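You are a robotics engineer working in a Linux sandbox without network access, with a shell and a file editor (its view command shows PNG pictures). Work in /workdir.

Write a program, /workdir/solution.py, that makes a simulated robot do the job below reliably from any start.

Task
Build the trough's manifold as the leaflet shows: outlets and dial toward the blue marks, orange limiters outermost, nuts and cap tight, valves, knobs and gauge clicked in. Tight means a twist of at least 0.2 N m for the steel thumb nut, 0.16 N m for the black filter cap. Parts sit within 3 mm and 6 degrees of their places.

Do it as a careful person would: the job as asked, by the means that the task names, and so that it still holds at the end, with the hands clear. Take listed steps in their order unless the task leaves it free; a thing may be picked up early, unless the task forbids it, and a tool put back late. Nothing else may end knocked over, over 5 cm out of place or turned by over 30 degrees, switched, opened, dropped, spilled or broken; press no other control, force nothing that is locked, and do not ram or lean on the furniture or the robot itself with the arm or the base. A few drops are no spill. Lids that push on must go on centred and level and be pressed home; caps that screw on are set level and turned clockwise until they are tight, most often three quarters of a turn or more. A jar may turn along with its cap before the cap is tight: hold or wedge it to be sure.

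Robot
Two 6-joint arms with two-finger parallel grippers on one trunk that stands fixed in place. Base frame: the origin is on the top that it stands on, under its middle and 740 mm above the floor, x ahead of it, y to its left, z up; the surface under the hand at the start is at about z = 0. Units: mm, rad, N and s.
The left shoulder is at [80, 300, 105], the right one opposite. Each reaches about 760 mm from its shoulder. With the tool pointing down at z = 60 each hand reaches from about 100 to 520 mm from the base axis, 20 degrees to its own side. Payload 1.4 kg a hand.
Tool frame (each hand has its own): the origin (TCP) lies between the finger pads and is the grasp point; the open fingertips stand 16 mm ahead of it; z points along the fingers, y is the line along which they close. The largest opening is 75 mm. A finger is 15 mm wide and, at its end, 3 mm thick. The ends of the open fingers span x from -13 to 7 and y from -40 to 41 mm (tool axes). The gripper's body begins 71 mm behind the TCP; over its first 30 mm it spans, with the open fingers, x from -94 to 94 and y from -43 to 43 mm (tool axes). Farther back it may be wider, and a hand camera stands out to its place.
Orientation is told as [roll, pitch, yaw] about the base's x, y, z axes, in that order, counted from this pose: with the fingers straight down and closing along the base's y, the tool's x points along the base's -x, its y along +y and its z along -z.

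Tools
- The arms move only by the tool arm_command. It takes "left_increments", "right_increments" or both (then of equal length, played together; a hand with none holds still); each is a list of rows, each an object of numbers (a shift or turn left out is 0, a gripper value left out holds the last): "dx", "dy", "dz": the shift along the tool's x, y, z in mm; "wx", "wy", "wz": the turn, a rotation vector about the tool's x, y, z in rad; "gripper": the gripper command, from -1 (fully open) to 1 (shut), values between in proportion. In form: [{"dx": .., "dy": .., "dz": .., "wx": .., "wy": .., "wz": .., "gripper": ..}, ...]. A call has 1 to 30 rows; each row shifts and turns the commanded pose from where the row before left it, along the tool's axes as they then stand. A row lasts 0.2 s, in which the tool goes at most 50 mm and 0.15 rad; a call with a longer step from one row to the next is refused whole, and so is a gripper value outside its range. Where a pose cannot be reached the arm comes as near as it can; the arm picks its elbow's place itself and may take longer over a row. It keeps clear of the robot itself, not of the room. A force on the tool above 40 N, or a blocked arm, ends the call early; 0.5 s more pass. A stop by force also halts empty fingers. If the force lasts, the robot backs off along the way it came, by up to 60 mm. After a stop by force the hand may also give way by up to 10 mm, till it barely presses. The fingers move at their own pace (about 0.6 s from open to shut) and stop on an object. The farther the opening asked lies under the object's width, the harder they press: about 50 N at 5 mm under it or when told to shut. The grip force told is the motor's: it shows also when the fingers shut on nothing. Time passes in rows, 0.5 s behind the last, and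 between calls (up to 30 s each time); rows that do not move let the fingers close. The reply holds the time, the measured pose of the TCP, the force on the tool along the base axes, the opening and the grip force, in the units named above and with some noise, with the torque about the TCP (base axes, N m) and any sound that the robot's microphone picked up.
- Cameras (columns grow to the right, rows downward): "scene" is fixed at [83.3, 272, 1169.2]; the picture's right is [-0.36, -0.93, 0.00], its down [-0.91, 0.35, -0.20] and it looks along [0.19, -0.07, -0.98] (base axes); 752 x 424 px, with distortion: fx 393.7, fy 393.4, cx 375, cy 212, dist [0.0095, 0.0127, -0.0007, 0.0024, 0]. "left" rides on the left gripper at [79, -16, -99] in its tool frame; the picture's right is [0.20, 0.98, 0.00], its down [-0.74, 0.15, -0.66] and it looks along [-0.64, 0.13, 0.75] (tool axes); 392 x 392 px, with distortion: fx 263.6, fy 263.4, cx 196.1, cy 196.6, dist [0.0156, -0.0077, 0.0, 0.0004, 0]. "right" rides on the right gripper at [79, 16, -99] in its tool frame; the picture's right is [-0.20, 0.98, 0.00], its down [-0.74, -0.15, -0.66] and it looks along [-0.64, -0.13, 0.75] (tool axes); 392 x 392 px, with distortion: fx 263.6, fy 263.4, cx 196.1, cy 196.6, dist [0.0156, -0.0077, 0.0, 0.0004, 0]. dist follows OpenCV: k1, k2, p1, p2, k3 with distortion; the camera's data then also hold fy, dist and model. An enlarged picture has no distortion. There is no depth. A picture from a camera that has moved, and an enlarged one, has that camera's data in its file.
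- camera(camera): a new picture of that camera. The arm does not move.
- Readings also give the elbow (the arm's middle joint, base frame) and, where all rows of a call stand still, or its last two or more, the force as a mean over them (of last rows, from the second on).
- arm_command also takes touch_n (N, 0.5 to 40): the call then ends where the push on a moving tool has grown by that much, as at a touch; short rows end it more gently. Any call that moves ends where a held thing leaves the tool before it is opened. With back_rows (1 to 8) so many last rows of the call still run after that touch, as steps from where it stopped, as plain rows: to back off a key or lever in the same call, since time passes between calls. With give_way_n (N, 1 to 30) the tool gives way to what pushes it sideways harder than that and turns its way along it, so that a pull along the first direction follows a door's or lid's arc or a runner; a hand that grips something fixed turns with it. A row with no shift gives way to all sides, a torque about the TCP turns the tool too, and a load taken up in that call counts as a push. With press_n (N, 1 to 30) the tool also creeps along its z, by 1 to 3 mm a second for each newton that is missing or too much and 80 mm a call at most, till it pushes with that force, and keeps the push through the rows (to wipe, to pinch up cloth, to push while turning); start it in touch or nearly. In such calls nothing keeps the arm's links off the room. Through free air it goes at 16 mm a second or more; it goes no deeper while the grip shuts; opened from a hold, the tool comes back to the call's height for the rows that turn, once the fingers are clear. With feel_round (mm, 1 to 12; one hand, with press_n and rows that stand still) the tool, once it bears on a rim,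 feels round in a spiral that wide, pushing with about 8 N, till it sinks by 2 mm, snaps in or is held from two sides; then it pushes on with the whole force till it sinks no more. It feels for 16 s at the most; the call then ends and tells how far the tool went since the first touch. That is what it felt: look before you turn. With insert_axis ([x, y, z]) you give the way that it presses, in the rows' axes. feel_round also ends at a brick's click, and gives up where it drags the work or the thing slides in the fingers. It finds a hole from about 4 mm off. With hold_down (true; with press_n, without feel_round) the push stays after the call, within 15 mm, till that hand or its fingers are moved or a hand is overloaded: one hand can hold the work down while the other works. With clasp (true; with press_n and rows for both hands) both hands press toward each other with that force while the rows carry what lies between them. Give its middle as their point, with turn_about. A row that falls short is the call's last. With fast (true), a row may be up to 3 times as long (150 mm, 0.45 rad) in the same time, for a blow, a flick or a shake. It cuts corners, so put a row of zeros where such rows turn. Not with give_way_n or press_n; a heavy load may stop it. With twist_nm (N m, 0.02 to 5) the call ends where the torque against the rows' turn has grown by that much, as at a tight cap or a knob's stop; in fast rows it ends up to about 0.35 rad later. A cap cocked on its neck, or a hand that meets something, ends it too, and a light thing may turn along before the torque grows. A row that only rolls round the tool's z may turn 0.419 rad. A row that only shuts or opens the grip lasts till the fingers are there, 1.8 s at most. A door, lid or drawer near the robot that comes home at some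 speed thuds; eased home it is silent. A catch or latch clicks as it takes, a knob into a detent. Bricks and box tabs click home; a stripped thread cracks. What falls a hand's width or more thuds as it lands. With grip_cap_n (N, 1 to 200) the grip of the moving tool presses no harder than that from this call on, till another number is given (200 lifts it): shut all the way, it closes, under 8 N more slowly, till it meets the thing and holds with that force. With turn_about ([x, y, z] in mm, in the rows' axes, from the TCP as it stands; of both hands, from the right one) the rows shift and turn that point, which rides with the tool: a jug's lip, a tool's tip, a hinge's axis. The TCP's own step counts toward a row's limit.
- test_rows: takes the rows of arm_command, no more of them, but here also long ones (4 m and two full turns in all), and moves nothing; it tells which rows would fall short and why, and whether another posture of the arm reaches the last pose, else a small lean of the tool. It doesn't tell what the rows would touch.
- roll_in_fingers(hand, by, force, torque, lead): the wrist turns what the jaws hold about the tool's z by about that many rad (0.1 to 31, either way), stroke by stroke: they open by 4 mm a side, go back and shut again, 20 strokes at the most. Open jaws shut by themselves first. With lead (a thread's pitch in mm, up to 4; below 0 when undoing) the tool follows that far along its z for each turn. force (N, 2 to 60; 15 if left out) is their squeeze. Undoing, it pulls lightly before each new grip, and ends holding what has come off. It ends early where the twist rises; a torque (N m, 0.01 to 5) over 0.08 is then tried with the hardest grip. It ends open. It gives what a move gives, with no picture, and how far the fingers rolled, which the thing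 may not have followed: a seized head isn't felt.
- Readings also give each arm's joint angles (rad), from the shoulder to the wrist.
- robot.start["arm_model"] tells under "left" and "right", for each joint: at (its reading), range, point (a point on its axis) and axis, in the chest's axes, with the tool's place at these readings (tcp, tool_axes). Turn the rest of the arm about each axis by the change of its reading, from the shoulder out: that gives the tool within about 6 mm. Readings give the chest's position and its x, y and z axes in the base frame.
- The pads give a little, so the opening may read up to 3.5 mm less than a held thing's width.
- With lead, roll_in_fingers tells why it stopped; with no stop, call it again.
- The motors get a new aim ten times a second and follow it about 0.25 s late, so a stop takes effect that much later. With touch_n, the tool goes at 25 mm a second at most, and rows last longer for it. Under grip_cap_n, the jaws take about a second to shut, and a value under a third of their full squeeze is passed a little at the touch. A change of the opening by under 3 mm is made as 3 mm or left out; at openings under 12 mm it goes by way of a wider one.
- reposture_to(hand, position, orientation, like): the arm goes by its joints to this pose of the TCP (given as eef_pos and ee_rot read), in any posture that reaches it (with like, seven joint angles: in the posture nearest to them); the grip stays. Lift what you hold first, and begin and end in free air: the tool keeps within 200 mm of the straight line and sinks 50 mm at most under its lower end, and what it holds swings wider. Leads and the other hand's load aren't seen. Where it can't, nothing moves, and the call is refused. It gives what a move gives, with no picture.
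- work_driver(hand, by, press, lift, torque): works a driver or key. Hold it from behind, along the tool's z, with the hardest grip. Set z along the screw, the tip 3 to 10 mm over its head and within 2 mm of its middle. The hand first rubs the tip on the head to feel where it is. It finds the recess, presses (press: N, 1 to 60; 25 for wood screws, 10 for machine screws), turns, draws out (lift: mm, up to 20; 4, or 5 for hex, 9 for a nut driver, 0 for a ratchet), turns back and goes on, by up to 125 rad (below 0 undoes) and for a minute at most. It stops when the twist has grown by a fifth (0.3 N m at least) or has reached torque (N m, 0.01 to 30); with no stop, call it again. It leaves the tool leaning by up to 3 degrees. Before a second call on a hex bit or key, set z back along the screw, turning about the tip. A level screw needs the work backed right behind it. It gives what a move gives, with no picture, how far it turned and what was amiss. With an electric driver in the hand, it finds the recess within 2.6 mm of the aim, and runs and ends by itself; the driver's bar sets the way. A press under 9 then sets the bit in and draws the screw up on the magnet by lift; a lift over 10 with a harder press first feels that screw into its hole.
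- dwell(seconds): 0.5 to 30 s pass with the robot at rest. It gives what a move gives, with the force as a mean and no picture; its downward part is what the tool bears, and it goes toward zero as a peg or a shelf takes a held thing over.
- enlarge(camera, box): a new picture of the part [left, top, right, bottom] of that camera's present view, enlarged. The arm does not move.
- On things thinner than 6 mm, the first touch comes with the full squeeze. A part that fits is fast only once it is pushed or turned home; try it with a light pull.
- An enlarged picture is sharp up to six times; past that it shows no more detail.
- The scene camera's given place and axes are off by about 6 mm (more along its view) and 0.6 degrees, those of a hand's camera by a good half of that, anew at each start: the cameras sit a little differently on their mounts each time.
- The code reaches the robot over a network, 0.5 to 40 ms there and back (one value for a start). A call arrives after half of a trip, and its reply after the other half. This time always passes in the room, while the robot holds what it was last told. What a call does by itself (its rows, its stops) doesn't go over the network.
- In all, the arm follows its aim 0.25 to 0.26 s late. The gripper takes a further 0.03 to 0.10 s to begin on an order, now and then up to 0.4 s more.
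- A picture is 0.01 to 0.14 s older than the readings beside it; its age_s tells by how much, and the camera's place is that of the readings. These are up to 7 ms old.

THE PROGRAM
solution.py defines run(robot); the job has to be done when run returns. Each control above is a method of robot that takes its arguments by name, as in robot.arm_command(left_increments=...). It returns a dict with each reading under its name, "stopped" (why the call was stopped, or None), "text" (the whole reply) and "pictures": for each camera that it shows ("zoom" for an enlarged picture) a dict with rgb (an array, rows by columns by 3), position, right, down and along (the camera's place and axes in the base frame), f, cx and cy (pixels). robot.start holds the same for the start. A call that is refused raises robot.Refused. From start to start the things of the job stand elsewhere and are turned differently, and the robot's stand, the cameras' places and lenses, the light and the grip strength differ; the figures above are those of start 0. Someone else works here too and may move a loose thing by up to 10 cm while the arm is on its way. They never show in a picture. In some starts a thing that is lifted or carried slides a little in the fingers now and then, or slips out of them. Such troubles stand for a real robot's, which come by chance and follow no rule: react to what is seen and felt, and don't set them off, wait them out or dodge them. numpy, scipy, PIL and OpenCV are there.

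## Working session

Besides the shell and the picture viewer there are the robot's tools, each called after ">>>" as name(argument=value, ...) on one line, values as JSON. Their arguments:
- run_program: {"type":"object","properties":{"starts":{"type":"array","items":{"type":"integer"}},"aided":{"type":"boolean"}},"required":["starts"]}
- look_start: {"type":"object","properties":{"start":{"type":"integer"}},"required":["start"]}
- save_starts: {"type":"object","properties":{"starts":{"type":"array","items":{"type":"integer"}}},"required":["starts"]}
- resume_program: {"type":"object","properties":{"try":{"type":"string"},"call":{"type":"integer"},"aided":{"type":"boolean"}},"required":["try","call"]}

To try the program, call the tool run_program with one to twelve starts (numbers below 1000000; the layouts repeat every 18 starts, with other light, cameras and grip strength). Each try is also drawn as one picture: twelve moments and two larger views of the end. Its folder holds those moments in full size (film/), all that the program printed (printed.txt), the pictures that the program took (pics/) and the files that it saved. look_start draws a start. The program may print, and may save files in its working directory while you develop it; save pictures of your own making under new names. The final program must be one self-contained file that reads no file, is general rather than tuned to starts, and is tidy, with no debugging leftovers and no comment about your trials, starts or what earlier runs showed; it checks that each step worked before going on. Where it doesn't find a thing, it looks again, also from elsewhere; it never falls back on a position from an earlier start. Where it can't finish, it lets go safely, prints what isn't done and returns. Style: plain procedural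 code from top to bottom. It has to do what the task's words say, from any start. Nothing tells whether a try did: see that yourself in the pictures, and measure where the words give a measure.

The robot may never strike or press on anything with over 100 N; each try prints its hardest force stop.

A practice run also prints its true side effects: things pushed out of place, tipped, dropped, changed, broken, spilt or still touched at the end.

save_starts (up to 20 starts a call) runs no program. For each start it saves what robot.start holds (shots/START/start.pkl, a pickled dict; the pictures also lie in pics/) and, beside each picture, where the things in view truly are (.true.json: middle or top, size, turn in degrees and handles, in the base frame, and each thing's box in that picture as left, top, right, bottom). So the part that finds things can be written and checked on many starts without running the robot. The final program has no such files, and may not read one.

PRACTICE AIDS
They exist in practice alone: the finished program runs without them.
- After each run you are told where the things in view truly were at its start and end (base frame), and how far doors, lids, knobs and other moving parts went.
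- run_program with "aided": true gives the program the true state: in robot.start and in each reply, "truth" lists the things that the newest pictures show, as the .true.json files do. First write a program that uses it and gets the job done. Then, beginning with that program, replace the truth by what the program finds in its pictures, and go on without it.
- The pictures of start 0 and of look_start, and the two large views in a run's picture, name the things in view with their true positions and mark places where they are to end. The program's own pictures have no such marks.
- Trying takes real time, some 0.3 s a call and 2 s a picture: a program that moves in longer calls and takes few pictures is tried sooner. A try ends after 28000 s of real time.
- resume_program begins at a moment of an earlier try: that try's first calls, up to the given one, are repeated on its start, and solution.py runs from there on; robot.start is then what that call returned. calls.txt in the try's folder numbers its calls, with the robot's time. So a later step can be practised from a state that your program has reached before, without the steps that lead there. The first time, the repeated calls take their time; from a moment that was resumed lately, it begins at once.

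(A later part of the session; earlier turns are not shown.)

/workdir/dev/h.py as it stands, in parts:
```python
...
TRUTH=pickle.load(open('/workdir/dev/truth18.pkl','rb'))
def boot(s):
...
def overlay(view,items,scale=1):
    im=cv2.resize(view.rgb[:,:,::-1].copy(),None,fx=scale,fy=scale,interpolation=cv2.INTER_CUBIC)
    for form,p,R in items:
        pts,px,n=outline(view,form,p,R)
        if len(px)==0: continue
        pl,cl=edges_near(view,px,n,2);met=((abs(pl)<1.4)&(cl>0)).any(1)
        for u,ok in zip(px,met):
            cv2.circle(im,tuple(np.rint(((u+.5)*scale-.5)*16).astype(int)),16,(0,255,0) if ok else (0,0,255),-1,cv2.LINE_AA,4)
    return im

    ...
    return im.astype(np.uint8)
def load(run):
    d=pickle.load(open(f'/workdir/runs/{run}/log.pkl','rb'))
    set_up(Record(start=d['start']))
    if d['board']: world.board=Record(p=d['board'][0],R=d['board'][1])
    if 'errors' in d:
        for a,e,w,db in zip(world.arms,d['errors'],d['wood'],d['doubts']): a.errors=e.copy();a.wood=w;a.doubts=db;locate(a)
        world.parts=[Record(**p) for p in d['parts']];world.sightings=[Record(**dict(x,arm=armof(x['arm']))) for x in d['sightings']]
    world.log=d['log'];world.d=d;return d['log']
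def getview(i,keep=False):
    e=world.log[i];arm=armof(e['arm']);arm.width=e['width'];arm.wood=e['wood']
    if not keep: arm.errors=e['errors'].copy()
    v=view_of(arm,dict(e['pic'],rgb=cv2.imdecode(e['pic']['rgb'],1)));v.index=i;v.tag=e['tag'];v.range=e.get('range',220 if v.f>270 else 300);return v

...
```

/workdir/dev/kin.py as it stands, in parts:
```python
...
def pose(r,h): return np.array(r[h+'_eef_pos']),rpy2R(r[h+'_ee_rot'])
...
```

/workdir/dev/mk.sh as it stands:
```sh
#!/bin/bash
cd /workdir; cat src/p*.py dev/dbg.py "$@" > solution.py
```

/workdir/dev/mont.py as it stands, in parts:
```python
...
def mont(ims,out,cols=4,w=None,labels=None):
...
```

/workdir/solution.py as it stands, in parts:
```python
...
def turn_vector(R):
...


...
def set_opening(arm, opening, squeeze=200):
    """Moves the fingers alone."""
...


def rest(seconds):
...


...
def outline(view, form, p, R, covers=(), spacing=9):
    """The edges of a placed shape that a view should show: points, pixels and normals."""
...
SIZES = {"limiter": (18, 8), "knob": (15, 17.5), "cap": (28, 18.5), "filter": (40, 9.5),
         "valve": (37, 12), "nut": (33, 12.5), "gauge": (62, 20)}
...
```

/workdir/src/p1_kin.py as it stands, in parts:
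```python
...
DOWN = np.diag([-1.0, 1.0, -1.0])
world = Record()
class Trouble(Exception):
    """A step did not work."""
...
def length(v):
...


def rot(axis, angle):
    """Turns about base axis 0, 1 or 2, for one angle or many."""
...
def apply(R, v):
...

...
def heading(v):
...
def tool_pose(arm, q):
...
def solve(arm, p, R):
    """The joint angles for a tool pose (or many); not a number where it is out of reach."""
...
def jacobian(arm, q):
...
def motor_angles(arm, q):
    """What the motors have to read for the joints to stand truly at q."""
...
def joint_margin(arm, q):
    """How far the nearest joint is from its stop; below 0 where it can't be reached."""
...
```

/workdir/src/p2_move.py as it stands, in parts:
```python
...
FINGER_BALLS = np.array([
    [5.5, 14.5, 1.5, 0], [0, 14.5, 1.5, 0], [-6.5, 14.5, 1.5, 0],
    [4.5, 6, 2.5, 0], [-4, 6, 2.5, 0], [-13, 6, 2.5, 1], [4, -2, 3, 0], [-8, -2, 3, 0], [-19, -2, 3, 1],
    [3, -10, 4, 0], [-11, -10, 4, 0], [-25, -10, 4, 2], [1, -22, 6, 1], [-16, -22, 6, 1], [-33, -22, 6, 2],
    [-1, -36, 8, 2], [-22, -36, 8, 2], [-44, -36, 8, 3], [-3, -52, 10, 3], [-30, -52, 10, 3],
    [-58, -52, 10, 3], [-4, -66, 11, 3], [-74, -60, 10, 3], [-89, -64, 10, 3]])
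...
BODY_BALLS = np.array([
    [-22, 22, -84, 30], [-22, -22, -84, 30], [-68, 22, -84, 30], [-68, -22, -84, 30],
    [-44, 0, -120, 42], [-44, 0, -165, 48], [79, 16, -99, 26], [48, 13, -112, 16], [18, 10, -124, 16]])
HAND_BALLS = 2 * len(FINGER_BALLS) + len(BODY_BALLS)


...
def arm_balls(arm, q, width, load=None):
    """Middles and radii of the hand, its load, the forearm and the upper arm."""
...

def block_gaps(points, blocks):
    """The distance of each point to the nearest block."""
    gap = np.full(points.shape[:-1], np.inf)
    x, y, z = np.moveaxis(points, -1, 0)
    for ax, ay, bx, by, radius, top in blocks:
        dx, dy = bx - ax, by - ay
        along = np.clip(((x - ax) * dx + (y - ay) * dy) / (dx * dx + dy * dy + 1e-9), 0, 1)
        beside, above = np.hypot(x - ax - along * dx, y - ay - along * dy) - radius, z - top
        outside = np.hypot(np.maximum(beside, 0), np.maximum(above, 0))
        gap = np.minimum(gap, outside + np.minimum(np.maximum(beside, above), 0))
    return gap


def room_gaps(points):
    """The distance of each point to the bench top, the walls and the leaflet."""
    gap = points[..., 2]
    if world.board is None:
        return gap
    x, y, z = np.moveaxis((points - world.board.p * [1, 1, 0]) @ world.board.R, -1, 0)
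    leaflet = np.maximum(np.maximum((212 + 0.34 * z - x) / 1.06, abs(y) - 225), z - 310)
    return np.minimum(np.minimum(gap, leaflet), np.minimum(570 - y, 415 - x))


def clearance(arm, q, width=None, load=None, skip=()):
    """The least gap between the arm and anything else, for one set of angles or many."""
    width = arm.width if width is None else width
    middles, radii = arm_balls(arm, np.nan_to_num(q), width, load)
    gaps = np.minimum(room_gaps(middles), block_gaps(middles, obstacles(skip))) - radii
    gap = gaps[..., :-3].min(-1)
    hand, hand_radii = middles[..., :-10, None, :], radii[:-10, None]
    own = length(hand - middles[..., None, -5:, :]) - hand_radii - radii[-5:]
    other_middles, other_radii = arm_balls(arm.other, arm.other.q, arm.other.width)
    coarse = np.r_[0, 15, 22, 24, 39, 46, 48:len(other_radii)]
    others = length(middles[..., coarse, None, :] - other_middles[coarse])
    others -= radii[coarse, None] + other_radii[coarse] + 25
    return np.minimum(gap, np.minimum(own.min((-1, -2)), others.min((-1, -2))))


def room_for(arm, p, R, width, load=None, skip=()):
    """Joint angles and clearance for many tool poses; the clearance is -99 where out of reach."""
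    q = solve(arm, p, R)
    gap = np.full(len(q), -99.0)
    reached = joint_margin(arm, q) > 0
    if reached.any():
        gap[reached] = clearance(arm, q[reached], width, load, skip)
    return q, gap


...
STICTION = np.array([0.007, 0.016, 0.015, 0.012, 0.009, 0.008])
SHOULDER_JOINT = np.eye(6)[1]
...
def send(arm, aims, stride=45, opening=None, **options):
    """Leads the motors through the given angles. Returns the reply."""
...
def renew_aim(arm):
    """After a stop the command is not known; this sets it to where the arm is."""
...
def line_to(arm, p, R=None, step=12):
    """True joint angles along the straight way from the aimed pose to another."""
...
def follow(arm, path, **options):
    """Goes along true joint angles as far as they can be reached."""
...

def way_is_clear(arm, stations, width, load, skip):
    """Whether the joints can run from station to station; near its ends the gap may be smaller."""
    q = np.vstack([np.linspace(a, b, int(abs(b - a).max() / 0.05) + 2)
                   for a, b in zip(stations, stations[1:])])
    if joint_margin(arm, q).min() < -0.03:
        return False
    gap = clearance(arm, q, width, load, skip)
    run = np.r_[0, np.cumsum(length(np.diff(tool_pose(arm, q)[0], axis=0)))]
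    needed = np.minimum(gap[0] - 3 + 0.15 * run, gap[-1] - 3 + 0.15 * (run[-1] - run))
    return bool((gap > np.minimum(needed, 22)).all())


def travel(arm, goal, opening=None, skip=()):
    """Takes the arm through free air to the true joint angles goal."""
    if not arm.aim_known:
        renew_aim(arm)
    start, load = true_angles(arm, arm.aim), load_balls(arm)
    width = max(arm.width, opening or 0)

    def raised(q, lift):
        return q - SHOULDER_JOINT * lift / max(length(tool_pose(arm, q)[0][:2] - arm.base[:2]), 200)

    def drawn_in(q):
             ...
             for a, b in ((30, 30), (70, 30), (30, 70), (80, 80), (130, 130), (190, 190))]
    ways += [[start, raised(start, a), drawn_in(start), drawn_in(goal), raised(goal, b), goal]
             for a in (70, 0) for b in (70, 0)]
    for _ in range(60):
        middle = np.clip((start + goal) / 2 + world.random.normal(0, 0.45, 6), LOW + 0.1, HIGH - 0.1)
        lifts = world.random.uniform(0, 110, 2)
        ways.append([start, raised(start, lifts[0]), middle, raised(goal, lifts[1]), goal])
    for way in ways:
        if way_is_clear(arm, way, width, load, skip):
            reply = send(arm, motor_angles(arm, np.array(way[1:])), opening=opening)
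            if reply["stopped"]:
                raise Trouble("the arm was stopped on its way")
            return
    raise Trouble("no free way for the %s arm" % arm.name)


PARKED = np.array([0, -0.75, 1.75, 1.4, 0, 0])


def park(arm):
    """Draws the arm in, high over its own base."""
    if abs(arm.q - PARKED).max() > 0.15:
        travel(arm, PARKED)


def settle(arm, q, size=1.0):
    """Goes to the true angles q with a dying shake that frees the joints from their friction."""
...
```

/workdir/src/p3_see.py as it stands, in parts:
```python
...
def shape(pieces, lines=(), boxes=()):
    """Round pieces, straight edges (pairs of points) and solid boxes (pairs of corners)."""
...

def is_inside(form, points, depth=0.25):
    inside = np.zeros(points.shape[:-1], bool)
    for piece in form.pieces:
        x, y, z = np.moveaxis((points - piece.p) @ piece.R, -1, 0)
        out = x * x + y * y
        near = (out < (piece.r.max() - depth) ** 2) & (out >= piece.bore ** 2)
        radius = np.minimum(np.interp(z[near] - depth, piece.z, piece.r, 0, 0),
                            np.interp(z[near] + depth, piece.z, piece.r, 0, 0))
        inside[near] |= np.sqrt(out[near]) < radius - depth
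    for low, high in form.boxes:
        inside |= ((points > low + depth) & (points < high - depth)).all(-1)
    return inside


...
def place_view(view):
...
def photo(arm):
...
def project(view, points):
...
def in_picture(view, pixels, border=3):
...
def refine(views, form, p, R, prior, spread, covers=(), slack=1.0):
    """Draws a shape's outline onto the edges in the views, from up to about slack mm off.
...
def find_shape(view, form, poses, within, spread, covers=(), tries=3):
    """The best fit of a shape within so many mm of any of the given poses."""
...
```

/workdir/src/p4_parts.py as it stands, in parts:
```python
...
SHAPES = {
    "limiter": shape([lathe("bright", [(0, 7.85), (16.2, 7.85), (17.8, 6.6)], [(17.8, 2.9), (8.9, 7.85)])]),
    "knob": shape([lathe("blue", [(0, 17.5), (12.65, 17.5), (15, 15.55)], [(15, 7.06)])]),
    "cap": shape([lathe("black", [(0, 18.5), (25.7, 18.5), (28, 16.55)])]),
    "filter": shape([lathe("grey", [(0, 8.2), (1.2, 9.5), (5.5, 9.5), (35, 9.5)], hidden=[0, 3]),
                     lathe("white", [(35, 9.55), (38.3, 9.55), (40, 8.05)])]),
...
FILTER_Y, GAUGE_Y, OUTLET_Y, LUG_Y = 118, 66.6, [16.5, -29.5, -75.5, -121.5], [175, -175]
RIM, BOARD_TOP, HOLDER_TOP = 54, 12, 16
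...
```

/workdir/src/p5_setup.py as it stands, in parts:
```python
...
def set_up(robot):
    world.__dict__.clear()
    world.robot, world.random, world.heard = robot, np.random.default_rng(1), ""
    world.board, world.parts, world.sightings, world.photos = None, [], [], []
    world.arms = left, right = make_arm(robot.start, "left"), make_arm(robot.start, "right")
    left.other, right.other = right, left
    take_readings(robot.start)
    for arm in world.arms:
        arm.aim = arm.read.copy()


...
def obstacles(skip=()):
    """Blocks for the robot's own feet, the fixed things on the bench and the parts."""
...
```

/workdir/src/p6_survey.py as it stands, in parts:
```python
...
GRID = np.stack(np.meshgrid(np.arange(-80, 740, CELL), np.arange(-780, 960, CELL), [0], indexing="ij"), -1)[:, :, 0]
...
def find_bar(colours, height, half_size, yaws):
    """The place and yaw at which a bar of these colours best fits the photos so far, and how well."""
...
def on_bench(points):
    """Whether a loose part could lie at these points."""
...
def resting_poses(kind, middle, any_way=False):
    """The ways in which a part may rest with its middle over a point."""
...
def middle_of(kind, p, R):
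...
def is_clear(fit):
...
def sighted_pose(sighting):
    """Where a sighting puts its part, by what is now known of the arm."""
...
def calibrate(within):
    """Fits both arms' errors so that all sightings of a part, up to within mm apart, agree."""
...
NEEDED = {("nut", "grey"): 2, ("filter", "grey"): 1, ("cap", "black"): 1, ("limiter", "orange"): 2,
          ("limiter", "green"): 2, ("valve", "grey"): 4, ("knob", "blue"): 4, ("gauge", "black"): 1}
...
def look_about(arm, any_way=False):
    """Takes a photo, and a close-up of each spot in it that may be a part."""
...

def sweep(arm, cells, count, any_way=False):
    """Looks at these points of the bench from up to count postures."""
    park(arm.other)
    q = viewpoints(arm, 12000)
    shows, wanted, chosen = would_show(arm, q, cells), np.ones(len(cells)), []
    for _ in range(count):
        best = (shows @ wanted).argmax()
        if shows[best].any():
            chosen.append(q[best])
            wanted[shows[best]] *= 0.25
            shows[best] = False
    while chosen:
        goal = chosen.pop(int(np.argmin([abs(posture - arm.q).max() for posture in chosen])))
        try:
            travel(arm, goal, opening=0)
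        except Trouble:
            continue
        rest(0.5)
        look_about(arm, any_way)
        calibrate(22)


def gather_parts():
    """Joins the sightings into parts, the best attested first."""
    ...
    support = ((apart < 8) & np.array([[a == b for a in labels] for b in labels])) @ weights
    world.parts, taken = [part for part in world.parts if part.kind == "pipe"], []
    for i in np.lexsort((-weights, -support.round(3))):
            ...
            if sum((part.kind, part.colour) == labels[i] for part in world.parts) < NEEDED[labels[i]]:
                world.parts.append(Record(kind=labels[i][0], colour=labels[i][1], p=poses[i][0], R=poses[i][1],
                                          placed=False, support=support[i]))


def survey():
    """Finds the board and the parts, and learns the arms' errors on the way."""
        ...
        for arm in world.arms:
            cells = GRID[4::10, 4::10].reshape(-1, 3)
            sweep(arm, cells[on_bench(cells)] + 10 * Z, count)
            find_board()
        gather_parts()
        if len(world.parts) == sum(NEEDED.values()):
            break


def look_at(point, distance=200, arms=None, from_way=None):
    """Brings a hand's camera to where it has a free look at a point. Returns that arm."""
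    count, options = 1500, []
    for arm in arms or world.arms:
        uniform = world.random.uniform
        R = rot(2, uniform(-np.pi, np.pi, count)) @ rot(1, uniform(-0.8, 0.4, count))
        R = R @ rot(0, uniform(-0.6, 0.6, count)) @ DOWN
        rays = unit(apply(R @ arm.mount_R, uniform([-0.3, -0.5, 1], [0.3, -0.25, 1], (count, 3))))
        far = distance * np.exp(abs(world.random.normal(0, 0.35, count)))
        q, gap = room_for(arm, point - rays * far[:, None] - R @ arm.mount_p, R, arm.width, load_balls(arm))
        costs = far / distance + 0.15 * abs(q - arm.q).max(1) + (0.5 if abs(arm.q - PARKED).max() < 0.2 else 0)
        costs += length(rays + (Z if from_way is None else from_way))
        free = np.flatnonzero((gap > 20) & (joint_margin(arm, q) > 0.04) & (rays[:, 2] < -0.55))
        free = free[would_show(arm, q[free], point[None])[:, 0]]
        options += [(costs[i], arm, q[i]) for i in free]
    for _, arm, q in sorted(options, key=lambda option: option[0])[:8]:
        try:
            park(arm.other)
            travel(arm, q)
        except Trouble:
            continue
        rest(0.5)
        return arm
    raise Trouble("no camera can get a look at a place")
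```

```bash
cd /workdir && python3 - <<'E'
s=open('src/p2_move.py').read()
a=s.index('def block_gaps');b=s.index('def room_gaps')
s=s[:a]+'''def block_gaps(points, blocks):
    """The distance of each point to the nearest block, or 99 if that is less."""
    flat = points.reshape(-1, 3)
    gap = np.full(len(flat), 99.0)
    x, y, z = np.ascontiguousarray(flat.T)
    for ax, ay, bx, by, radius, top in blocks:
        dx, dy = bx - ax, by - ay
        near = np.flatnonzero((z < top + 80) & (abs(x - ax - dx / 2) < abs(dx) / 2 + radius + 80)
                              & (abs(y - ay - dy / 2) < abs(dy) / 2 + radius + 80))
        u, v = x[near] - ax, y[near] - ay
        along = np.clip((u * dx + v * dy) / (dx * dx + dy * dy + 1e-9), 0, 1)
        beside, above = np.hypot(u - along * dx, v - along * dy) - radius, z[near] - top
        outside = np.hypot(np.maximum(beside, 0), np.maximum(above, 0))
        gap[near] = np.minimum(gap[near], outside + np.minimum(np.maximum(beside, above), 0))
    return gap.reshape(points.shape[:-1])


'''+s[b:]
a=s.index('def clearance(');b=s.index('def room_for')
s=s[:a]+'''def clearance(arm, q, width, load=None, skip=()):
    """The least gap between the arm and anything else, the other arm being parked."""
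    middles, radii = arm_balls(arm, q, width, load)
    gaps = np.minimum(room_gaps(middles), block_gaps(middles, obstacles(skip))) - radii
    coarse = np.r_[1, 15, 23, 25, 39, 47:len(radii)]
    hand = coarse[:-10]
    own = length(middles[..., hand, None, :] - middles[..., None, -5:, :]) - radii[hand, None] - radii[-5:]
    other_middles, other_radii = (balls[len(FINGER_BALLS) * 2 - 1:] for balls in arm_balls(arm.other, PARKED, 75))
    other = length(middles[..., coarse, None, :] - other_middles) - radii[coarse, None] - other_radii - 25
    return np.minimum(gaps[..., :-3].min(-1), np.minimum(own.min((-1, -2)), other.min((-1, -2))))


'''+s[b:]
s=s.replace("HAND_BALLS = 2 * len(FINGER_BALLS) + len(BODY_BALLS)\n","PARKED = np.array([0, -0.75, 1.75, 1.4, 0, 0])\n")
s=s.replace("\n\nPARKED = np.array([0, -0.75, 1.75, 1.4, 0, 0])\n\n\ndef park","\n\ndef park")
s=s.replace('''def travel(arm, goal, opening=None, skip=()):
    """Takes the arm through free air to the true joint angles goal."""
''','''def travel(arm, goal, opening=None):
    """Takes the arm through free air to the true joint angles goal."""
    if goal is not PARKED and world.board is not None:
        park(arm.other)
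''')
s=s.replace("def way_is_clear(arm, stations, width, load, skip)","def way_is_clear(arm, stations, width, load)").replace("gap = clearance(arm, q, width, load, skip)\n    run","gap = clearance(arm, q, width, load)\n    run").replace("way_is_clear(arm, way, width, load, skip)","way_is_clear(arm, way, width, load)")
s=s.replace("if abs(arm.q - PARKED).max() > 0.15:","if abs(arm.q - PARKED).max() > 0.2:")
s+='''

def reach_of(arm, q):
    """How far the tool goes down for one rad of the shoulder."""
    return -jacobian(arm, q)[2, 1]


def poise(arm, p, R, height, size=1.0):
    """Comes to rest so high over a pose that the shoulder alone can take the hand down to it."""
    q = solve(arm, p, R)
    if joint_margin(arm, q) < -0.01:
        raise Trouble("a pose is out of reach")
    q -= SHOULDER_JOINT * height / reach_of(arm, q)
    follow(arm, line_to(arm, *tool_pose(arm, q)), stride=14)
    settle(arm, q, size)


def sink(arm, height, tries=3):
    """Lowers the tool to a height by the shoulder alone. Returns how far above it the tool ends."""
    for attempt in range(tries):
        left = arm.p[2] - height
        if left > 0.7:
            aim = arm.aim + SHOULDER_JOINT * left / reach_of(arm, arm.q)
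            aim[1] += 0 if attempt else arm.read[1] - arm.aim[1] + 0.8 * STICTION[1]
            send(arm, [aim], stride=5)
    return arm.p[2] - height


def rise(arm, height):
    """Goes straight up, as far as the arm can."""
    if not arm.aim_known:
        renew_aim(arm)
    p, R = tool_pose(arm, arm.q)
    path = solve(arm, p + np.linspace(0, height, int(height / 10) + 2)[:, None] * Z, R)
    path = path[:max(np.cumprod(joint_margin(arm, path) > 0).sum(), 1)]
    left = height - (tool_pose(arm, path[-1])[0][2] - p[2])
    path = np.vstack([path, path[-1] - SHOULDER_JOINT * left / reach_of(arm, path[-1])])
    lead = np.clip((path[-1] - path[0]) * 0.3, -0.7 * STICTION, 0.7 * STICTION)
    send(arm, motor_angles(arm, path) + lead, stride=20)
'''
open('src/p2_move.py','w').write(s)

s=open('src/p3_see.py').read()
s=s.replace('''def is_inside(form''','''def joined(placed, reach=np.inf):
    """One shape from several placed ones, without the pieces that lie out of reach of its origin."""
    pieces = [Record(**dict(vars(piece), p=p + R @ piece.p, R=R @ piece.R))
              for form, p, R in placed for piece in form.pieces]
    return shape([piece for piece in pieces if length(piece.p[:2]) < reach],
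                 np.vstack([p + form.lines @ R.T for form, p, R in placed]),
                 np.vstack([p + form.boxes for form, p, _ in placed]))


def is_inside(form''',1)
open('src/p3_see.py','w').write(s)

s=open('src/p6_survey.py').read()
s=s.replace("    park(arm.other)\n    q = viewpoints","    q = viewpoints").replace("            park(arm.other)\n            travel(arm, q)","            travel(arm, q)")
s=s.replace('''        if len(world.parts) == sum(NEEDED.values()):
            break
''','''        if len(world.parts) == sum(NEEDED.values()):
            break
    world.pipe = Record(kind="pipe", colour="brass", p=None, R=None, placed=False)
    world.parts.append(world.pipe)
    find_pipe()
    measure_board()


def find_pipe():
    """Finds the long brass bar, then looks closely at which way round it lies."""
    pipe = world.pipe
    score, pipe.p, pipe.R = find_bar(["brass"], 30, (15, 165), np.arange(-90, 90, 2))
    if score < 0.5:
        raise Trouble("the pipe was not found")
    for _ in range(4):
        arm = look_at(pipe.p + 30 * Z, 300)
        view = photo(arm)
        poses = [(pipe.p, pipe.R @ rot(2, way + yaw)) for way in (0, np.pi) for yaw in np.arange(-0.06, 0.07, 0.02)]
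        fits = [find_shape(view, SHAPES["pipe"], some, 40, [20, 20, 2, 0.01, 0.01, 0.05])
                for some in (poses[:7], poses[7:])]
        worse, better = sorted(fits, key=lambda fit: fit.share)
        print("pipe", worse.share, better.share, better.p)
        if better.share > max(0.55, worse.share + 0.08):
            pipe.p, pipe.R = better.p * [1, 1, 0], rot(2, heading(better.R[:, 0]))
            return
    raise Trouble("the pipe's pose is not clear")


def measure_board():
    """Fits the board's edges, marks and studs in the photos."""
    board, fits = world.board, []
    for view in world.photos:
        place_view(view)
        view.range = length(board.p - view.p)
        if view.range < 520 and in_picture(view, project(view, board.p), 30):
            fits.append((view, find_shape(view, SHAPES["board"], [(board.p, board.R)], 10, [5, 5, 2, 0.004, 0.004, 0.02])))
    views = [view for view, fit in fits if fit.share > 0.5]
    if views:
        best = max((fit for _, fit in fits), key=lambda fit: fit.count)
        fit = refine(views, SHAPES["board"], best.p, best.R, (board.p, board.R), [5, 5, 2, 0.004, 0.004, 0.02], slack=4)
        print("board", len(fits), len(views), fit.p, fit.share)
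        board.p, board.R = np.r_[fit.p[:2], BOARD_TOP], rot(2, heading(fit.R[:, 0]))
''')
open('src/p6_survey.py','w').write(s)
E
cat > src/p7_plan.py <<'E'


# ---------------------------------------------------------------- choosing grips

# For each kind: its width in the fingers, the squeeze, and how far up it the fingertips end from above.
GRIPS = {"limiter": (15.7, 25, 9), "knob": (35, 50, 4), "cap": (37, 50, 13), "filter": (19, 20, 26),
         "valve": (24, 50, 13), "nut": (25, 50, 20), "gauge": (40, 50, 34), "pipe": (24.6, 50, 31)}
# For those that have to be stood up: how far up their axis the fingers cross it when they lie.
CROSSING = {"valve": 19, "nut": 27.5, "gauge": 42}
HOVER = 42


def grip(point, lean, depth, width, cost, frame=np.eye(3)):
    """The tool's pose in a part's axes, its fingertips by depth past a point; lean 0 comes from above."""
    R = frame @ rot(1, -np.radians(lean)) @ DOWN
    return Record(p=point + R[:, 2] * (depth - 16), R=R, width=width, cost=cost)


def flipped(grips):
    """The grips, and the same with the camera on the other side."""
    return grips + [Record(**dict(vars(g), R=g.R @ rot(2, np.pi))) for g in grips]


def grips_for(kind, lying):
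    width, _, tips = GRIPS[kind]
    if kind == "pipe":
        return [grip(np.array([0, OUTLET_Y[0], tips + abs(lean) / 7]), lean, 0, width,
                     0.5 * np.cos(yaw) ** 2 + abs(lean) / 60, rot(2, yaw))
                for yaw in np.radians(np.arange(0, 360, 15)) for lean in (0, -12, -24)]
    if not lying and kind == "gauge":
        return flipped([grip(tips * Z, 0, 0, 21.4, 0, rot(2, np.pi / 2)), grip(tips * Z, 0, 0, width, 0.3)])
    if not lying:
        return [grip((tips + 5 + 5.5 * np.sin(np.radians(abs(lean)))) * Z, lean, 5, width, abs(lean) / 25)
                for lean in (0, -12, -24, -36)]
    grips = [grip(CROSSING[kind] * Z, lean, 5.5, width, 0) for lean in np.arange(35, 130, 5)]
    if kind == "gauge":
        grips += [grip(42 * Z, lean, 5.5, width, 0.1, rot(0, spin))
                  for lean in (60, 75, 90, 105, 120) for spin in (-0.9, -0.45, 0.45, 0.9)]
    return flipped(grips)


def is_lying(part):
    return part.R[2, 2] < 0.8


def spun(p, R, step=10):
    """A pose, turned about its own z in steps, with no cost for any of them."""
    turns = R @ rot(2, np.radians(np.arange(0, 360, step)))
    return Record(p=np.tile(p, (len(turns), 1)), R=turns, cost=np.zeros(len(turns)))


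def only(p, R):
    return Record(p=p[None], R=R[None], cost=np.zeros(1))


def same_poses(part):
    """The poses that can't be told from the part's own."""
    if part.kind in ("pipe", "gauge"):
        return only(part.p, part.R)
    if not is_lying(part):
        return spun(part.p, part.R)
    spins = np.array([0, -0.18, 0.18, -0.36, 0.36])
    return Record(p=np.tile(part.p, (5, 1)), R=part.R @ rot(2, spins), cost=1.5 * abs(spins))


def merits(arm, part, poses, grips, play):
    """For each pose of a part and each grip: how well the arm can come down to it, from above 0 to 3."""
    merit = np.zeros((len(poses.p), len(grips)))
    for width in {g.width for g in grips}:
        some = [i for i, g in enumerate(grips) if g.width == width]
        p = poses.p[:, None] + apply(poses.R[:, None], [grips[i].p for i in some])
        R = poses.R[:, None] @ np.array([grips[i].R for i in some])
        q = solve(arm, p + np.array([0, HOVER / 2, HOVER])[:, None, None, None] * Z, R)
        margin = joint_margin(arm, q).min(0)
        good = margin > 0.025
        if good.any():
            q = q[:, good]
            gap = clearance(arm, q, width + play, skip=[part]).min(0)
            room = clearance(arm, q[0] - SHOULDER_JOINT * 0.02, width + play + 8, skip=[part])
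            value = 1 + np.minimum(margin[good] / 0.25, 1) + np.clip(np.minimum(room / 9, gap / 2.5), 0, 1)
            merit[np.ix_(np.arange(len(p)), some)] += np.bincount(np.flatnonzero(good), value * (gap > 0.8),
                                                                  good.size).reshape(good.shape)
    return np.where(merit > 0, np.maximum(merit - poses.cost[:, None] - [g.cost for g in grips], 0.01), 0)


def best_move(arm, part, starts, goals, grips):
    """The best way for an arm to take a part from one of the starts to one of the goals, or None."""
    taking = merits(arm, part, starts, grips, 16)
    usable = np.flatnonzero(taking.any(0))
    if not len(usable):
        return None
    taking, grips = taking[:, usable], [grips[i] for i in usable]
    setting = merits(arm, part, goals, grips, 8)
    merit = np.minimum(taking.max(0), setting.max(0)) * (0.7 + 0.05 * (taking.max(0) + setting.max(0)))
    if not merit.any():
        return None
    g = merit.argmax()
    i, j = taking[:, g].argmax(), setting[:, g].argmax()
    return Record(arm=arm, grip=grips[g], merit=merit[g], start=(starts.p[i], starts.R[i]), goal=(goals.p[j], goals.R[j]))


def direct_move(part, goals):
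    moves = [best_move(arm, part, same_poses(part), goals, grips_for(part.kind, is_lying(part))) for arm in world.arms]
    return max(filter(None, moves), key=lambda move: move.merit, default=None)


def free_spots(part):
    """Points of the bench with room for a part, the roomiest first."""
    points = GRID[::8, ::8].reshape(-1, 3)
    points = points[on_bench(points) & (points[:, 0] > 130)]
    room = np.minimum(block_gaps(points + 5 * Z, obstacles([part])), room_gaps(points + 99 * Z))
    room = np.minimum(room, 70) - 0.12 * abs(np.min([length(points - arm.base) for arm in world.arms], 0) - 310)
    spots = []
    for i in np.argsort(-room):
        if room[i] > 22 and all(length(points[i] - spot) > 55 for spot in spots):
            spots.append(points[i])
    return spots


def relay_move(part, goals, enough):
    """A move to a free spot on the bench from which the part can then be taken to its goal, or None."""
    lying, best = is_lying(part), None
    grips = grips_for(part.kind, lying)
    for spot in free_spots(part)[:40]:
        for p, R in resting_poses(part.kind, spot)[:24:2]:
            staged = Record(**dict(vars(part), p=p, R=R))
            world.parts[:] = [staged if other is part else other for other in world.parts]
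            onward = direct_move(staged, goals)
            world.parts[:] = [part if other is staged else other for other in world.parts]
            if onward and (best is None or onward.merit > best.merit):
                move = direct_move(part, same_poses(staged))
                if move:
                    move.merit = min(move.merit, onward.merit)
                    best = move if best is None or move.merit > best.merit else best
        if best and best.merit > enough:
            break
    return best
E
cat >> dev/h.py <<'E'
def fake(s,err=0):
    """world from the truth of a layout"""
    boot(s);T=TRUTH[s]
    return T
E
python3 - <<'E'
import pickle
T=pickle.load(open('/workdir/dev/truth18.pkl','rb'))
import glob,json
print([ (t['name'],t['centre'],t['yaw'],t['tilt']) for t in T[0] if 'valve head' in t['name'] or 'nut' in t['name']])
print(glob.glob('/workdir/shots/0/*'),glob.glob('/workdir/shots/0/pics/*'))
E
```

```text
[('steel thumb nut', [320.0, 562.0, 11.0], 80.0, 77), ('steel thumb nut', [222.0, 587.0, 11.0], 164.0, 77), ('white valve head', [409.0, 210.0, 12.0], -177.0, 90), ('white valve head', [162.0, -280.0, 12.0], -141.0, 90), ('white valve head', [211.0, 183.0, 12.0], -10.0, 90), ('white valve head', [285.0, -9.0, 12.0], 51.0, 90)]
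['/workdir/shots/0/start.pkl', '/workdir/shots/0/pics'] ['/workdir/shots/0/pics/000_scene.png', '/workdir/shots/0/pics/000_left.json', '/workdir/shots/0/pics/000_left.png', '/workdir/shots/0/pics/000_scene.json', '/workdir/shots/0/pics/000_scene.true.json', '/workdir/shots/0/pics/000_right.true.json', '/workdir/shots/0/pics/000_right.png', '/workdir/shots/0/pics/000_left.true.json', '/workdir/shots/0/pics/000_right.json']
```

```bash
cd /workdir && cat > src/p8_handle.py <<'E'


# ---------------------------------------------------------------- taking parts

def levelled(R):
    """A lying part's axes, turned about its z so that its x points down."""
    return R @ rot(2, heading(-R[2]))


def note_rest(part, p, R):
    """Keeps where a part rests on the bench."""
    if part.kind == "pipe":
        R = rot(2, heading(R[:, 0]))
    elif R[2, 2] > 0.95 and part.kind != "gauge":
        R = np.eye(3)
    elif R[2, 2] < 0.8:
        R = levelled(R)
    part.p, part.R = p, R


def seen_at(arm, kind, p, R, within=7, covers=()):
    """The fit of a part in a close-up of the pose at which it is expected."""
    middle = p + R @ [0, OUTLET_Y[0], 40] if kind == "pipe" else middle_of(kind, p, R)
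    view = close_up(arm, middle, 110 if kind == "pipe" else length(SIZES[kind]) / 2 + 6 + within)
    tilt = 0.012 if R[2, 2] > 0.95 else 0.04
    return find_shape(view, SHAPES[kind], [(p, R)], within, [6, 6, 1.5, tilt, tilt, 0.1], covers)


def search(part):
    """Finds a part that is not where it was, first near that place, then all over the bench."""
    if part.kind == "pipe":
        world.photos = []
        for arm in world.arms:
            sweep(arm, bench_cells(part.p, 260), 4)
        return find_pipe()
    last, part.p = part.p, None
    arms = sorted(world.arms, key=lambda arm: length(arm.base - last))
    for arm, radius, count in [(arms[0], 130, 2), (arms[0], 220, 4), (arms[1], 220, 3),
                               (arms[0], 2000, 12), (arms[1], 2000, 12)]:
        world.sightings = []
        sweep(arm, bench_cells(last, radius), count, any_way=True)
        for sighting in sorted(world.sightings, key=lambda s: -s.weight):
            p, R = sighted_pose(sighting)
            known = [middle_of(other.kind, other.p, other.R) for other in world.parts if other.p is not None]
            apart = length(np.array(known)[:, :2] - middle_of(sighting.kind, p, R)[:2]).min()
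            if (sighting.kind, sighting.colour) == (part.kind, part.colour) and apart > 15:
                return note_rest(part, p, R)
    part.p = last
    raise Trouble("a %s is lost" % part.kind)


def gripped(pose, grip):
    """The tool's pose for a grip on a part at a pose."""
    return pose[0] + pose[1] @ grip.p, pose[1] @ grip.R


def take(part, move):
    """Looks at a part from over it, grips it and lifts it."""
    arm, grip = move.arm, move.grip
    p, R = gripped(move.start, grip)
    travel(arm, solve(arm, p + HOVER * Z, R), opening=grip.width + 16)
    rest(0.5)
    fit = seen_at(arm, part.kind, part.p, part.R)
    print("  see", part.kind, fit.p - part.p, round(fit.share, 2), round(fit.colour, 2), round(fit.count))
    if not is_clear(fit):
        search(part)
        raise Trouble("the %s had been moved" % part.kind)
    before = part.R
    note_rest(part, fit.p, fit.R)
    start = part.p, part.R @ before.T @ move.start[1]
    p, R = gripped(start, grip)
    poise(arm, p, R, 8)
    sink(arm, p[2])
    print("  at grip", (arm.p - p) @ R, turn_vector(R.T @ arm.R) * 1000)
    set_opening(arm, 0, GRIPS[part.kind][1])
    print("  width", arm.width, world.reply[arm.name + "_grip_force"])
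    if abs(arm.width + 1.5 - grip.width) > 4:
        set_opening(arm, grip.width + 16)
        rise(arm, HOVER)
        raise Trouble("the fingers missed the %s" % part.kind)
    arm.held = Record(part=part, p=(start[0] - arm.p) @ arm.R, R=arm.R.T @ start[1], width=arm.width, grip=grip)
    part.last, part.p = part.p, None
    rise(arm, HOVER)
    measure_held(arm)


def held_pose(arm):
    return arm.p + arm.R @ arm.held.p, arm.R @ arm.held.R


def hand_pose(arm, p, R):
    """The tool's pose that puts the held part at a pose."""
    R = R @ arm.held.R.T
    return p - R @ arm.held.p, R


def measure_held(arm):
    """Sees how the part sits in the fingers."""
    held, kind = arm.held, arm.held.part.kind
    rest(0.5)
    p, R = held_pose(arm)
    middle = p + R @ [0, OUTLET_Y[0], 40] if kind == "pipe" else middle_of(kind, p, R)
    view = close_up(arm, middle, 110 if kind == "pipe" else length(SIZES[kind]) / 2 + 9)
    view.p, view.R = (view.p - view.tool_p) @ view.tool_R, view.tool_R.T @ view.R
    view.tool_p, view.tool_R = np.zeros(3), np.eye(3)
    fit = find_shape(view, SHAPES[kind], [(held.p, held.R)], 6, [3, 3, 3, 0.03, 0.06, 0.03])
    print("  held", fit.p - held.p, turn_vector(fit.R @ held.R.T) * 1000, round(fit.share, 2), round(fit.count), arm.width)
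    held.p, held.R = fit.p, fit.R
    return fit


# ---------------------------------------------------------------- setting parts down

def let_go(arm, spare=10):
    """Opens the fingers a little and goes up."""
    part = arm.held.part
    part.p, part.R = held_pose(arm)
    set_opening(arm, arm.held.grip.width + spare)
    arm.held = None
    rise(arm, HOVER)


def carry_over(arm, p, R, height=HOVER):
    """Carries the held part to some height over a pose."""
    hand_p, hand_R = hand_pose(arm, p, R)
    travel(arm, solve(arm, hand_p + height * Z, hand_R))


def lay_down(arm, p, R):
    """Sets the held part on the bench."""
    part = arm.held.part
    carry_over(arm, p, R)
    measure_held(arm)
    hand_p, hand_R = hand_pose(arm, p, R)
    poise(arm, hand_p, hand_R, 8)
    sink(arm, hand_p[2] - 1.5, tries=2)
    let_go(arm, 14)
    note_rest(part, np.r_[part.p[:2], p[2]], part.R)


def site_on(things, point):
    """A point to set a part on, with the shape of the things round it, given as (shape, p, R)."""
    R = world.board.R
    form = joined([(form, (p - point) @ R, R.T @ axes) for form, p, axes in things], 200)
    return Record(form=form, p=point.copy(), R=R)


def measure_site(arm, site, radius=42, within=6):
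    """Corrects a site's pose by a close-up, so that it agrees with where this hand is taken to be."""
    view = close_up(arm, site.p, radius)
    covers = [] if arm.held is None else [(SHAPES[arm.held.part.kind], *held_pose(arm))]
    fit = find_shape(view, site.form, [(site.p, site.R)], within, [4, 4, 2, 0.01, 0.01, 0.01], covers)
    print("  site", fit.p - site.p, turn_vector(fit.R @ site.R.T) * 1000, round(fit.share, 2), round(fit.count))
    if fit.share > 0.45 and fit.count > 30:
        site.p, site.R = fit.p, fit.R
    return fit


def miss_below(arm, site, feet):
    """By how much the held part's feet would miss the site's, were the shoulder to lower it."""
    height = held_pose(arm)[0][2] - site.p[2]
    p, R = tool_pose(arm, arm.q + SHOULDER_JOINT * height / reach_of(arm, arm.q))
    return (p + (arm.held.p + feet @ arm.held.R.T) @ R.T - site.p - feet @ site.R.T)[:, :2]
E
python3 - <<'E'
s=open('/workdir/src/p6_survey.py').read()
s=s.replace('''def sweep(arm, cells, count, any_way=False):
    """Looks at these points of the bench from up to count postures."""''','''def bench_cells(middle, radius):
    cells = GRID[4::10, 4::10].reshape(-1, 3)
    return cells[on_bench(cells) & (length(cells - middle) < radius)] + 10 * Z


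def sweep(arm, cells, count, any_way=False):
    """Looks at these points of the bench from up to count postures."""''')
s=s.replace("        look_about(arm, any_way)\n        calibrate(22)\n","        look_about(arm, any_way)\n        if world.pipe is None:\n            calibrate(22)\n")
s=s.replace('''            cells = GRID[4::10, 4::10].reshape(-1, 3)
            sweep(arm, cells[on_bench(cells)] + 10 * Z, count)''','''            sweep(arm, bench_cells(arm.base, 2000), count)''')
s=s.replace("    world.parts, taken = [part for part in world.parts if part.kind == \"pipe\"], []","    world.parts, taken = [], []")
s=s.replace('''                world.parts.append(Record(kind=labels[i][0], colour=labels[i][1], p=poses[i][0], R=poses[i][1],
                                          placed=False, support=support[i]))''','''                world.parts.append(Record(kind=labels[i][0], colour=labels[i][1], placed=False, support=support[i]))
                note_rest(world.parts[-1], *poses[i])''')
open('/workdir/src/p6_survey.py','w').write(s)
s=open('/workdir/src/p5_setup.py').read()
s=s.replace("world.board, world.parts, world.sightings, world.photos = None, [], [], []","world.board, world.pipe, world.parts, world.sightings, world.photos = None, None, [], [], []")
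open('/workdir/src/p5_setup.py','w').write(s)
E
mkdir -p ck; cat > dev/dbg.py <<'E'


# ================= development only
import pickle, time, os, glob, traceback
np.set_printoptions(precision=1, suppress=True, linewidth=200)
LOG, MOVES = [], []
_view_of = view_of
def view_of(arm, picture):
    v = _view_of(arm, picture)
    pic = dict(picture); pic['rgb'] = cv2.imencode('.png', picture['rgb'])[1]
    LOG.append(dict(arm=arm.name, pic=pic, width=arm.width, errors=arm.errors.copy(), wood=arm.wood.copy(), t=world.reply['t'], tag=getattr(world, 'tag', None),
                    held=arm.held and (arm.held.part.kind, arm.held.p, arm.held.R)))
    v.index = len(LOG) - 1
    return v
_close_up = close_up
def close_up(*a, **k):
    v = _close_up(*a, **k); LOG[-1]['range'] = v.range
    return v
_find_shape = find_shape
def find_shape(view, form, poses, within, spread, covers=(), tries=3):
    fit = _find_shape(view, form, poses, within, spread, covers, tries)
    if world.pipe is not None:
        LOG[view.index].setdefault('fits', []).append(dict(form=form, poses=poses, within=within, spread=spread, covers=covers, fit=fit, cam=(view.p, view.R, view.tool_p, view.tool_R)))
    return fit
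_take_readings = take_readings
def take_readings(reply):
    _take_readings(reply)
    MOVES.append(dict({k: v for k, v in reply.items() if k != 'pictures'}, aims=[a.aim for a in world.arms], reads=[a.read for a in world.arms], known=[a.aim_known for a in world.arms], tag=getattr(world, 'tag', None)))
    return reply
class Counter:
    def __init__(self, robot): self.r, self.n = robot, 0
    def __getattr__(self, k):
        v = getattr(self.r, k)
        if k in ('start', 'Refused'): return v
        def f(**kw):
            self.n += 1
            return v(**kw)
        return f
def frozen():
    return {k: v for k, v in vars(world).items() if k not in ('robot', 'photos')}
def save():
    pickle.dump(dict(world=frozen(), log=LOG, moves=MOVES), open('log.pkl', 'wb'))
def _key(r): return np.r_[r['t'], r['left_eef_pos'], r['right_eef_pos']]
def checkpoint(name):
    rest(0.5)
    run = os.path.basename(os.getcwd())
    print('CHECKPOINT', name, 'call', world.robot.n, 't', world.reply['t'])
    data = pickle.dumps(dict(frozen(), calls=world.robot.n))
    pickle.dump((_key(world.reply), data), open(f'/workdir/ck/{run}_{name}.pkl', 'wb'))
def begin(robot):
    """True if resumed"""
    if robot.start.get('t', 0) < 1:
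        set_up(Counter(robot)); return False
    found = [(pickle.load(open(f, 'rb')), f) for f in sorted(glob.glob('/workdir/ck/*.pkl'))[::-1]]
    (key, data), f = min(found, key=lambda x: length(x[0][0] - _key(robot.start)))
    print('resumed', f, length(key - _key(robot.start)).round(1))
    vars(world).update(pickle.loads(data)); world.robot = Counter(robot); world.robot.n = world.calls; world.photos = []
    take_readings(robot.start)
    return True
E
python3 - <<'E'
s=open('/workdir/dev/h.py').read()
a=s.index('def load(run)');b=s.index('def getview')
s=s[:a]+'''def load(run):
    d=pickle.load(open(f'/workdir/runs/{run}/log.pkl','rb'))
    vars(world).clear();vars(world).update(d['world']);world.log=d['log'];world.moves=d['moves'];world.photos=[];return d['log']
def loadck(name):
    vars(world).clear();vars(world).update(pickle.loads(pickle.load(open(f'/workdir/ck/{name}.pkl','rb'))[1]));world.photos=[]
def fitview(i,k=-1,scale=1):
    v=getview(i);f=world.log[i]['fits'][k];v.p,v.R,v.tool_p,v.tool_R=f['cam'];return v,f
def fitimg(i,k=-1):
    if 'fits' not in world.log[i]: return getview(i).rgb[:,:,::-1].copy()
    v,f=fitview(i,k);return overlay(v,[(f['form'],f['fit'].p,f['fit'].R,f['covers'])])
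def sheet(idx,cols=4,w=None,out='/tmp/a.png'): mont([fitimg(i) for i in idx],out,cols,w,[str(i%len(world.log)) for i in idx])
'''+s[b:]
s=s.replace("    for form,p,R in items:\n        pts,px,n=outline(view,form,p,R)","    for item in items:\n        pts,px,n=outline(view,*item)")
s=s[:s.index('def fake')]
open('/workdir/dev/h.py','w').write(s)
E
cat > dev/e4.py <<'E'
def run(robot):
    begin(robot)
    try:
        survey()
        print(len(world.parts), 'parts', len(world.sightings), 'sightings')
        checkpoint('survey')
    finally:
        save()
E
dev/mk.sh dev/e4.py && python3 -c "import ast;ast.parse(open('solution.py').read())"
```

```text
(no output)
```

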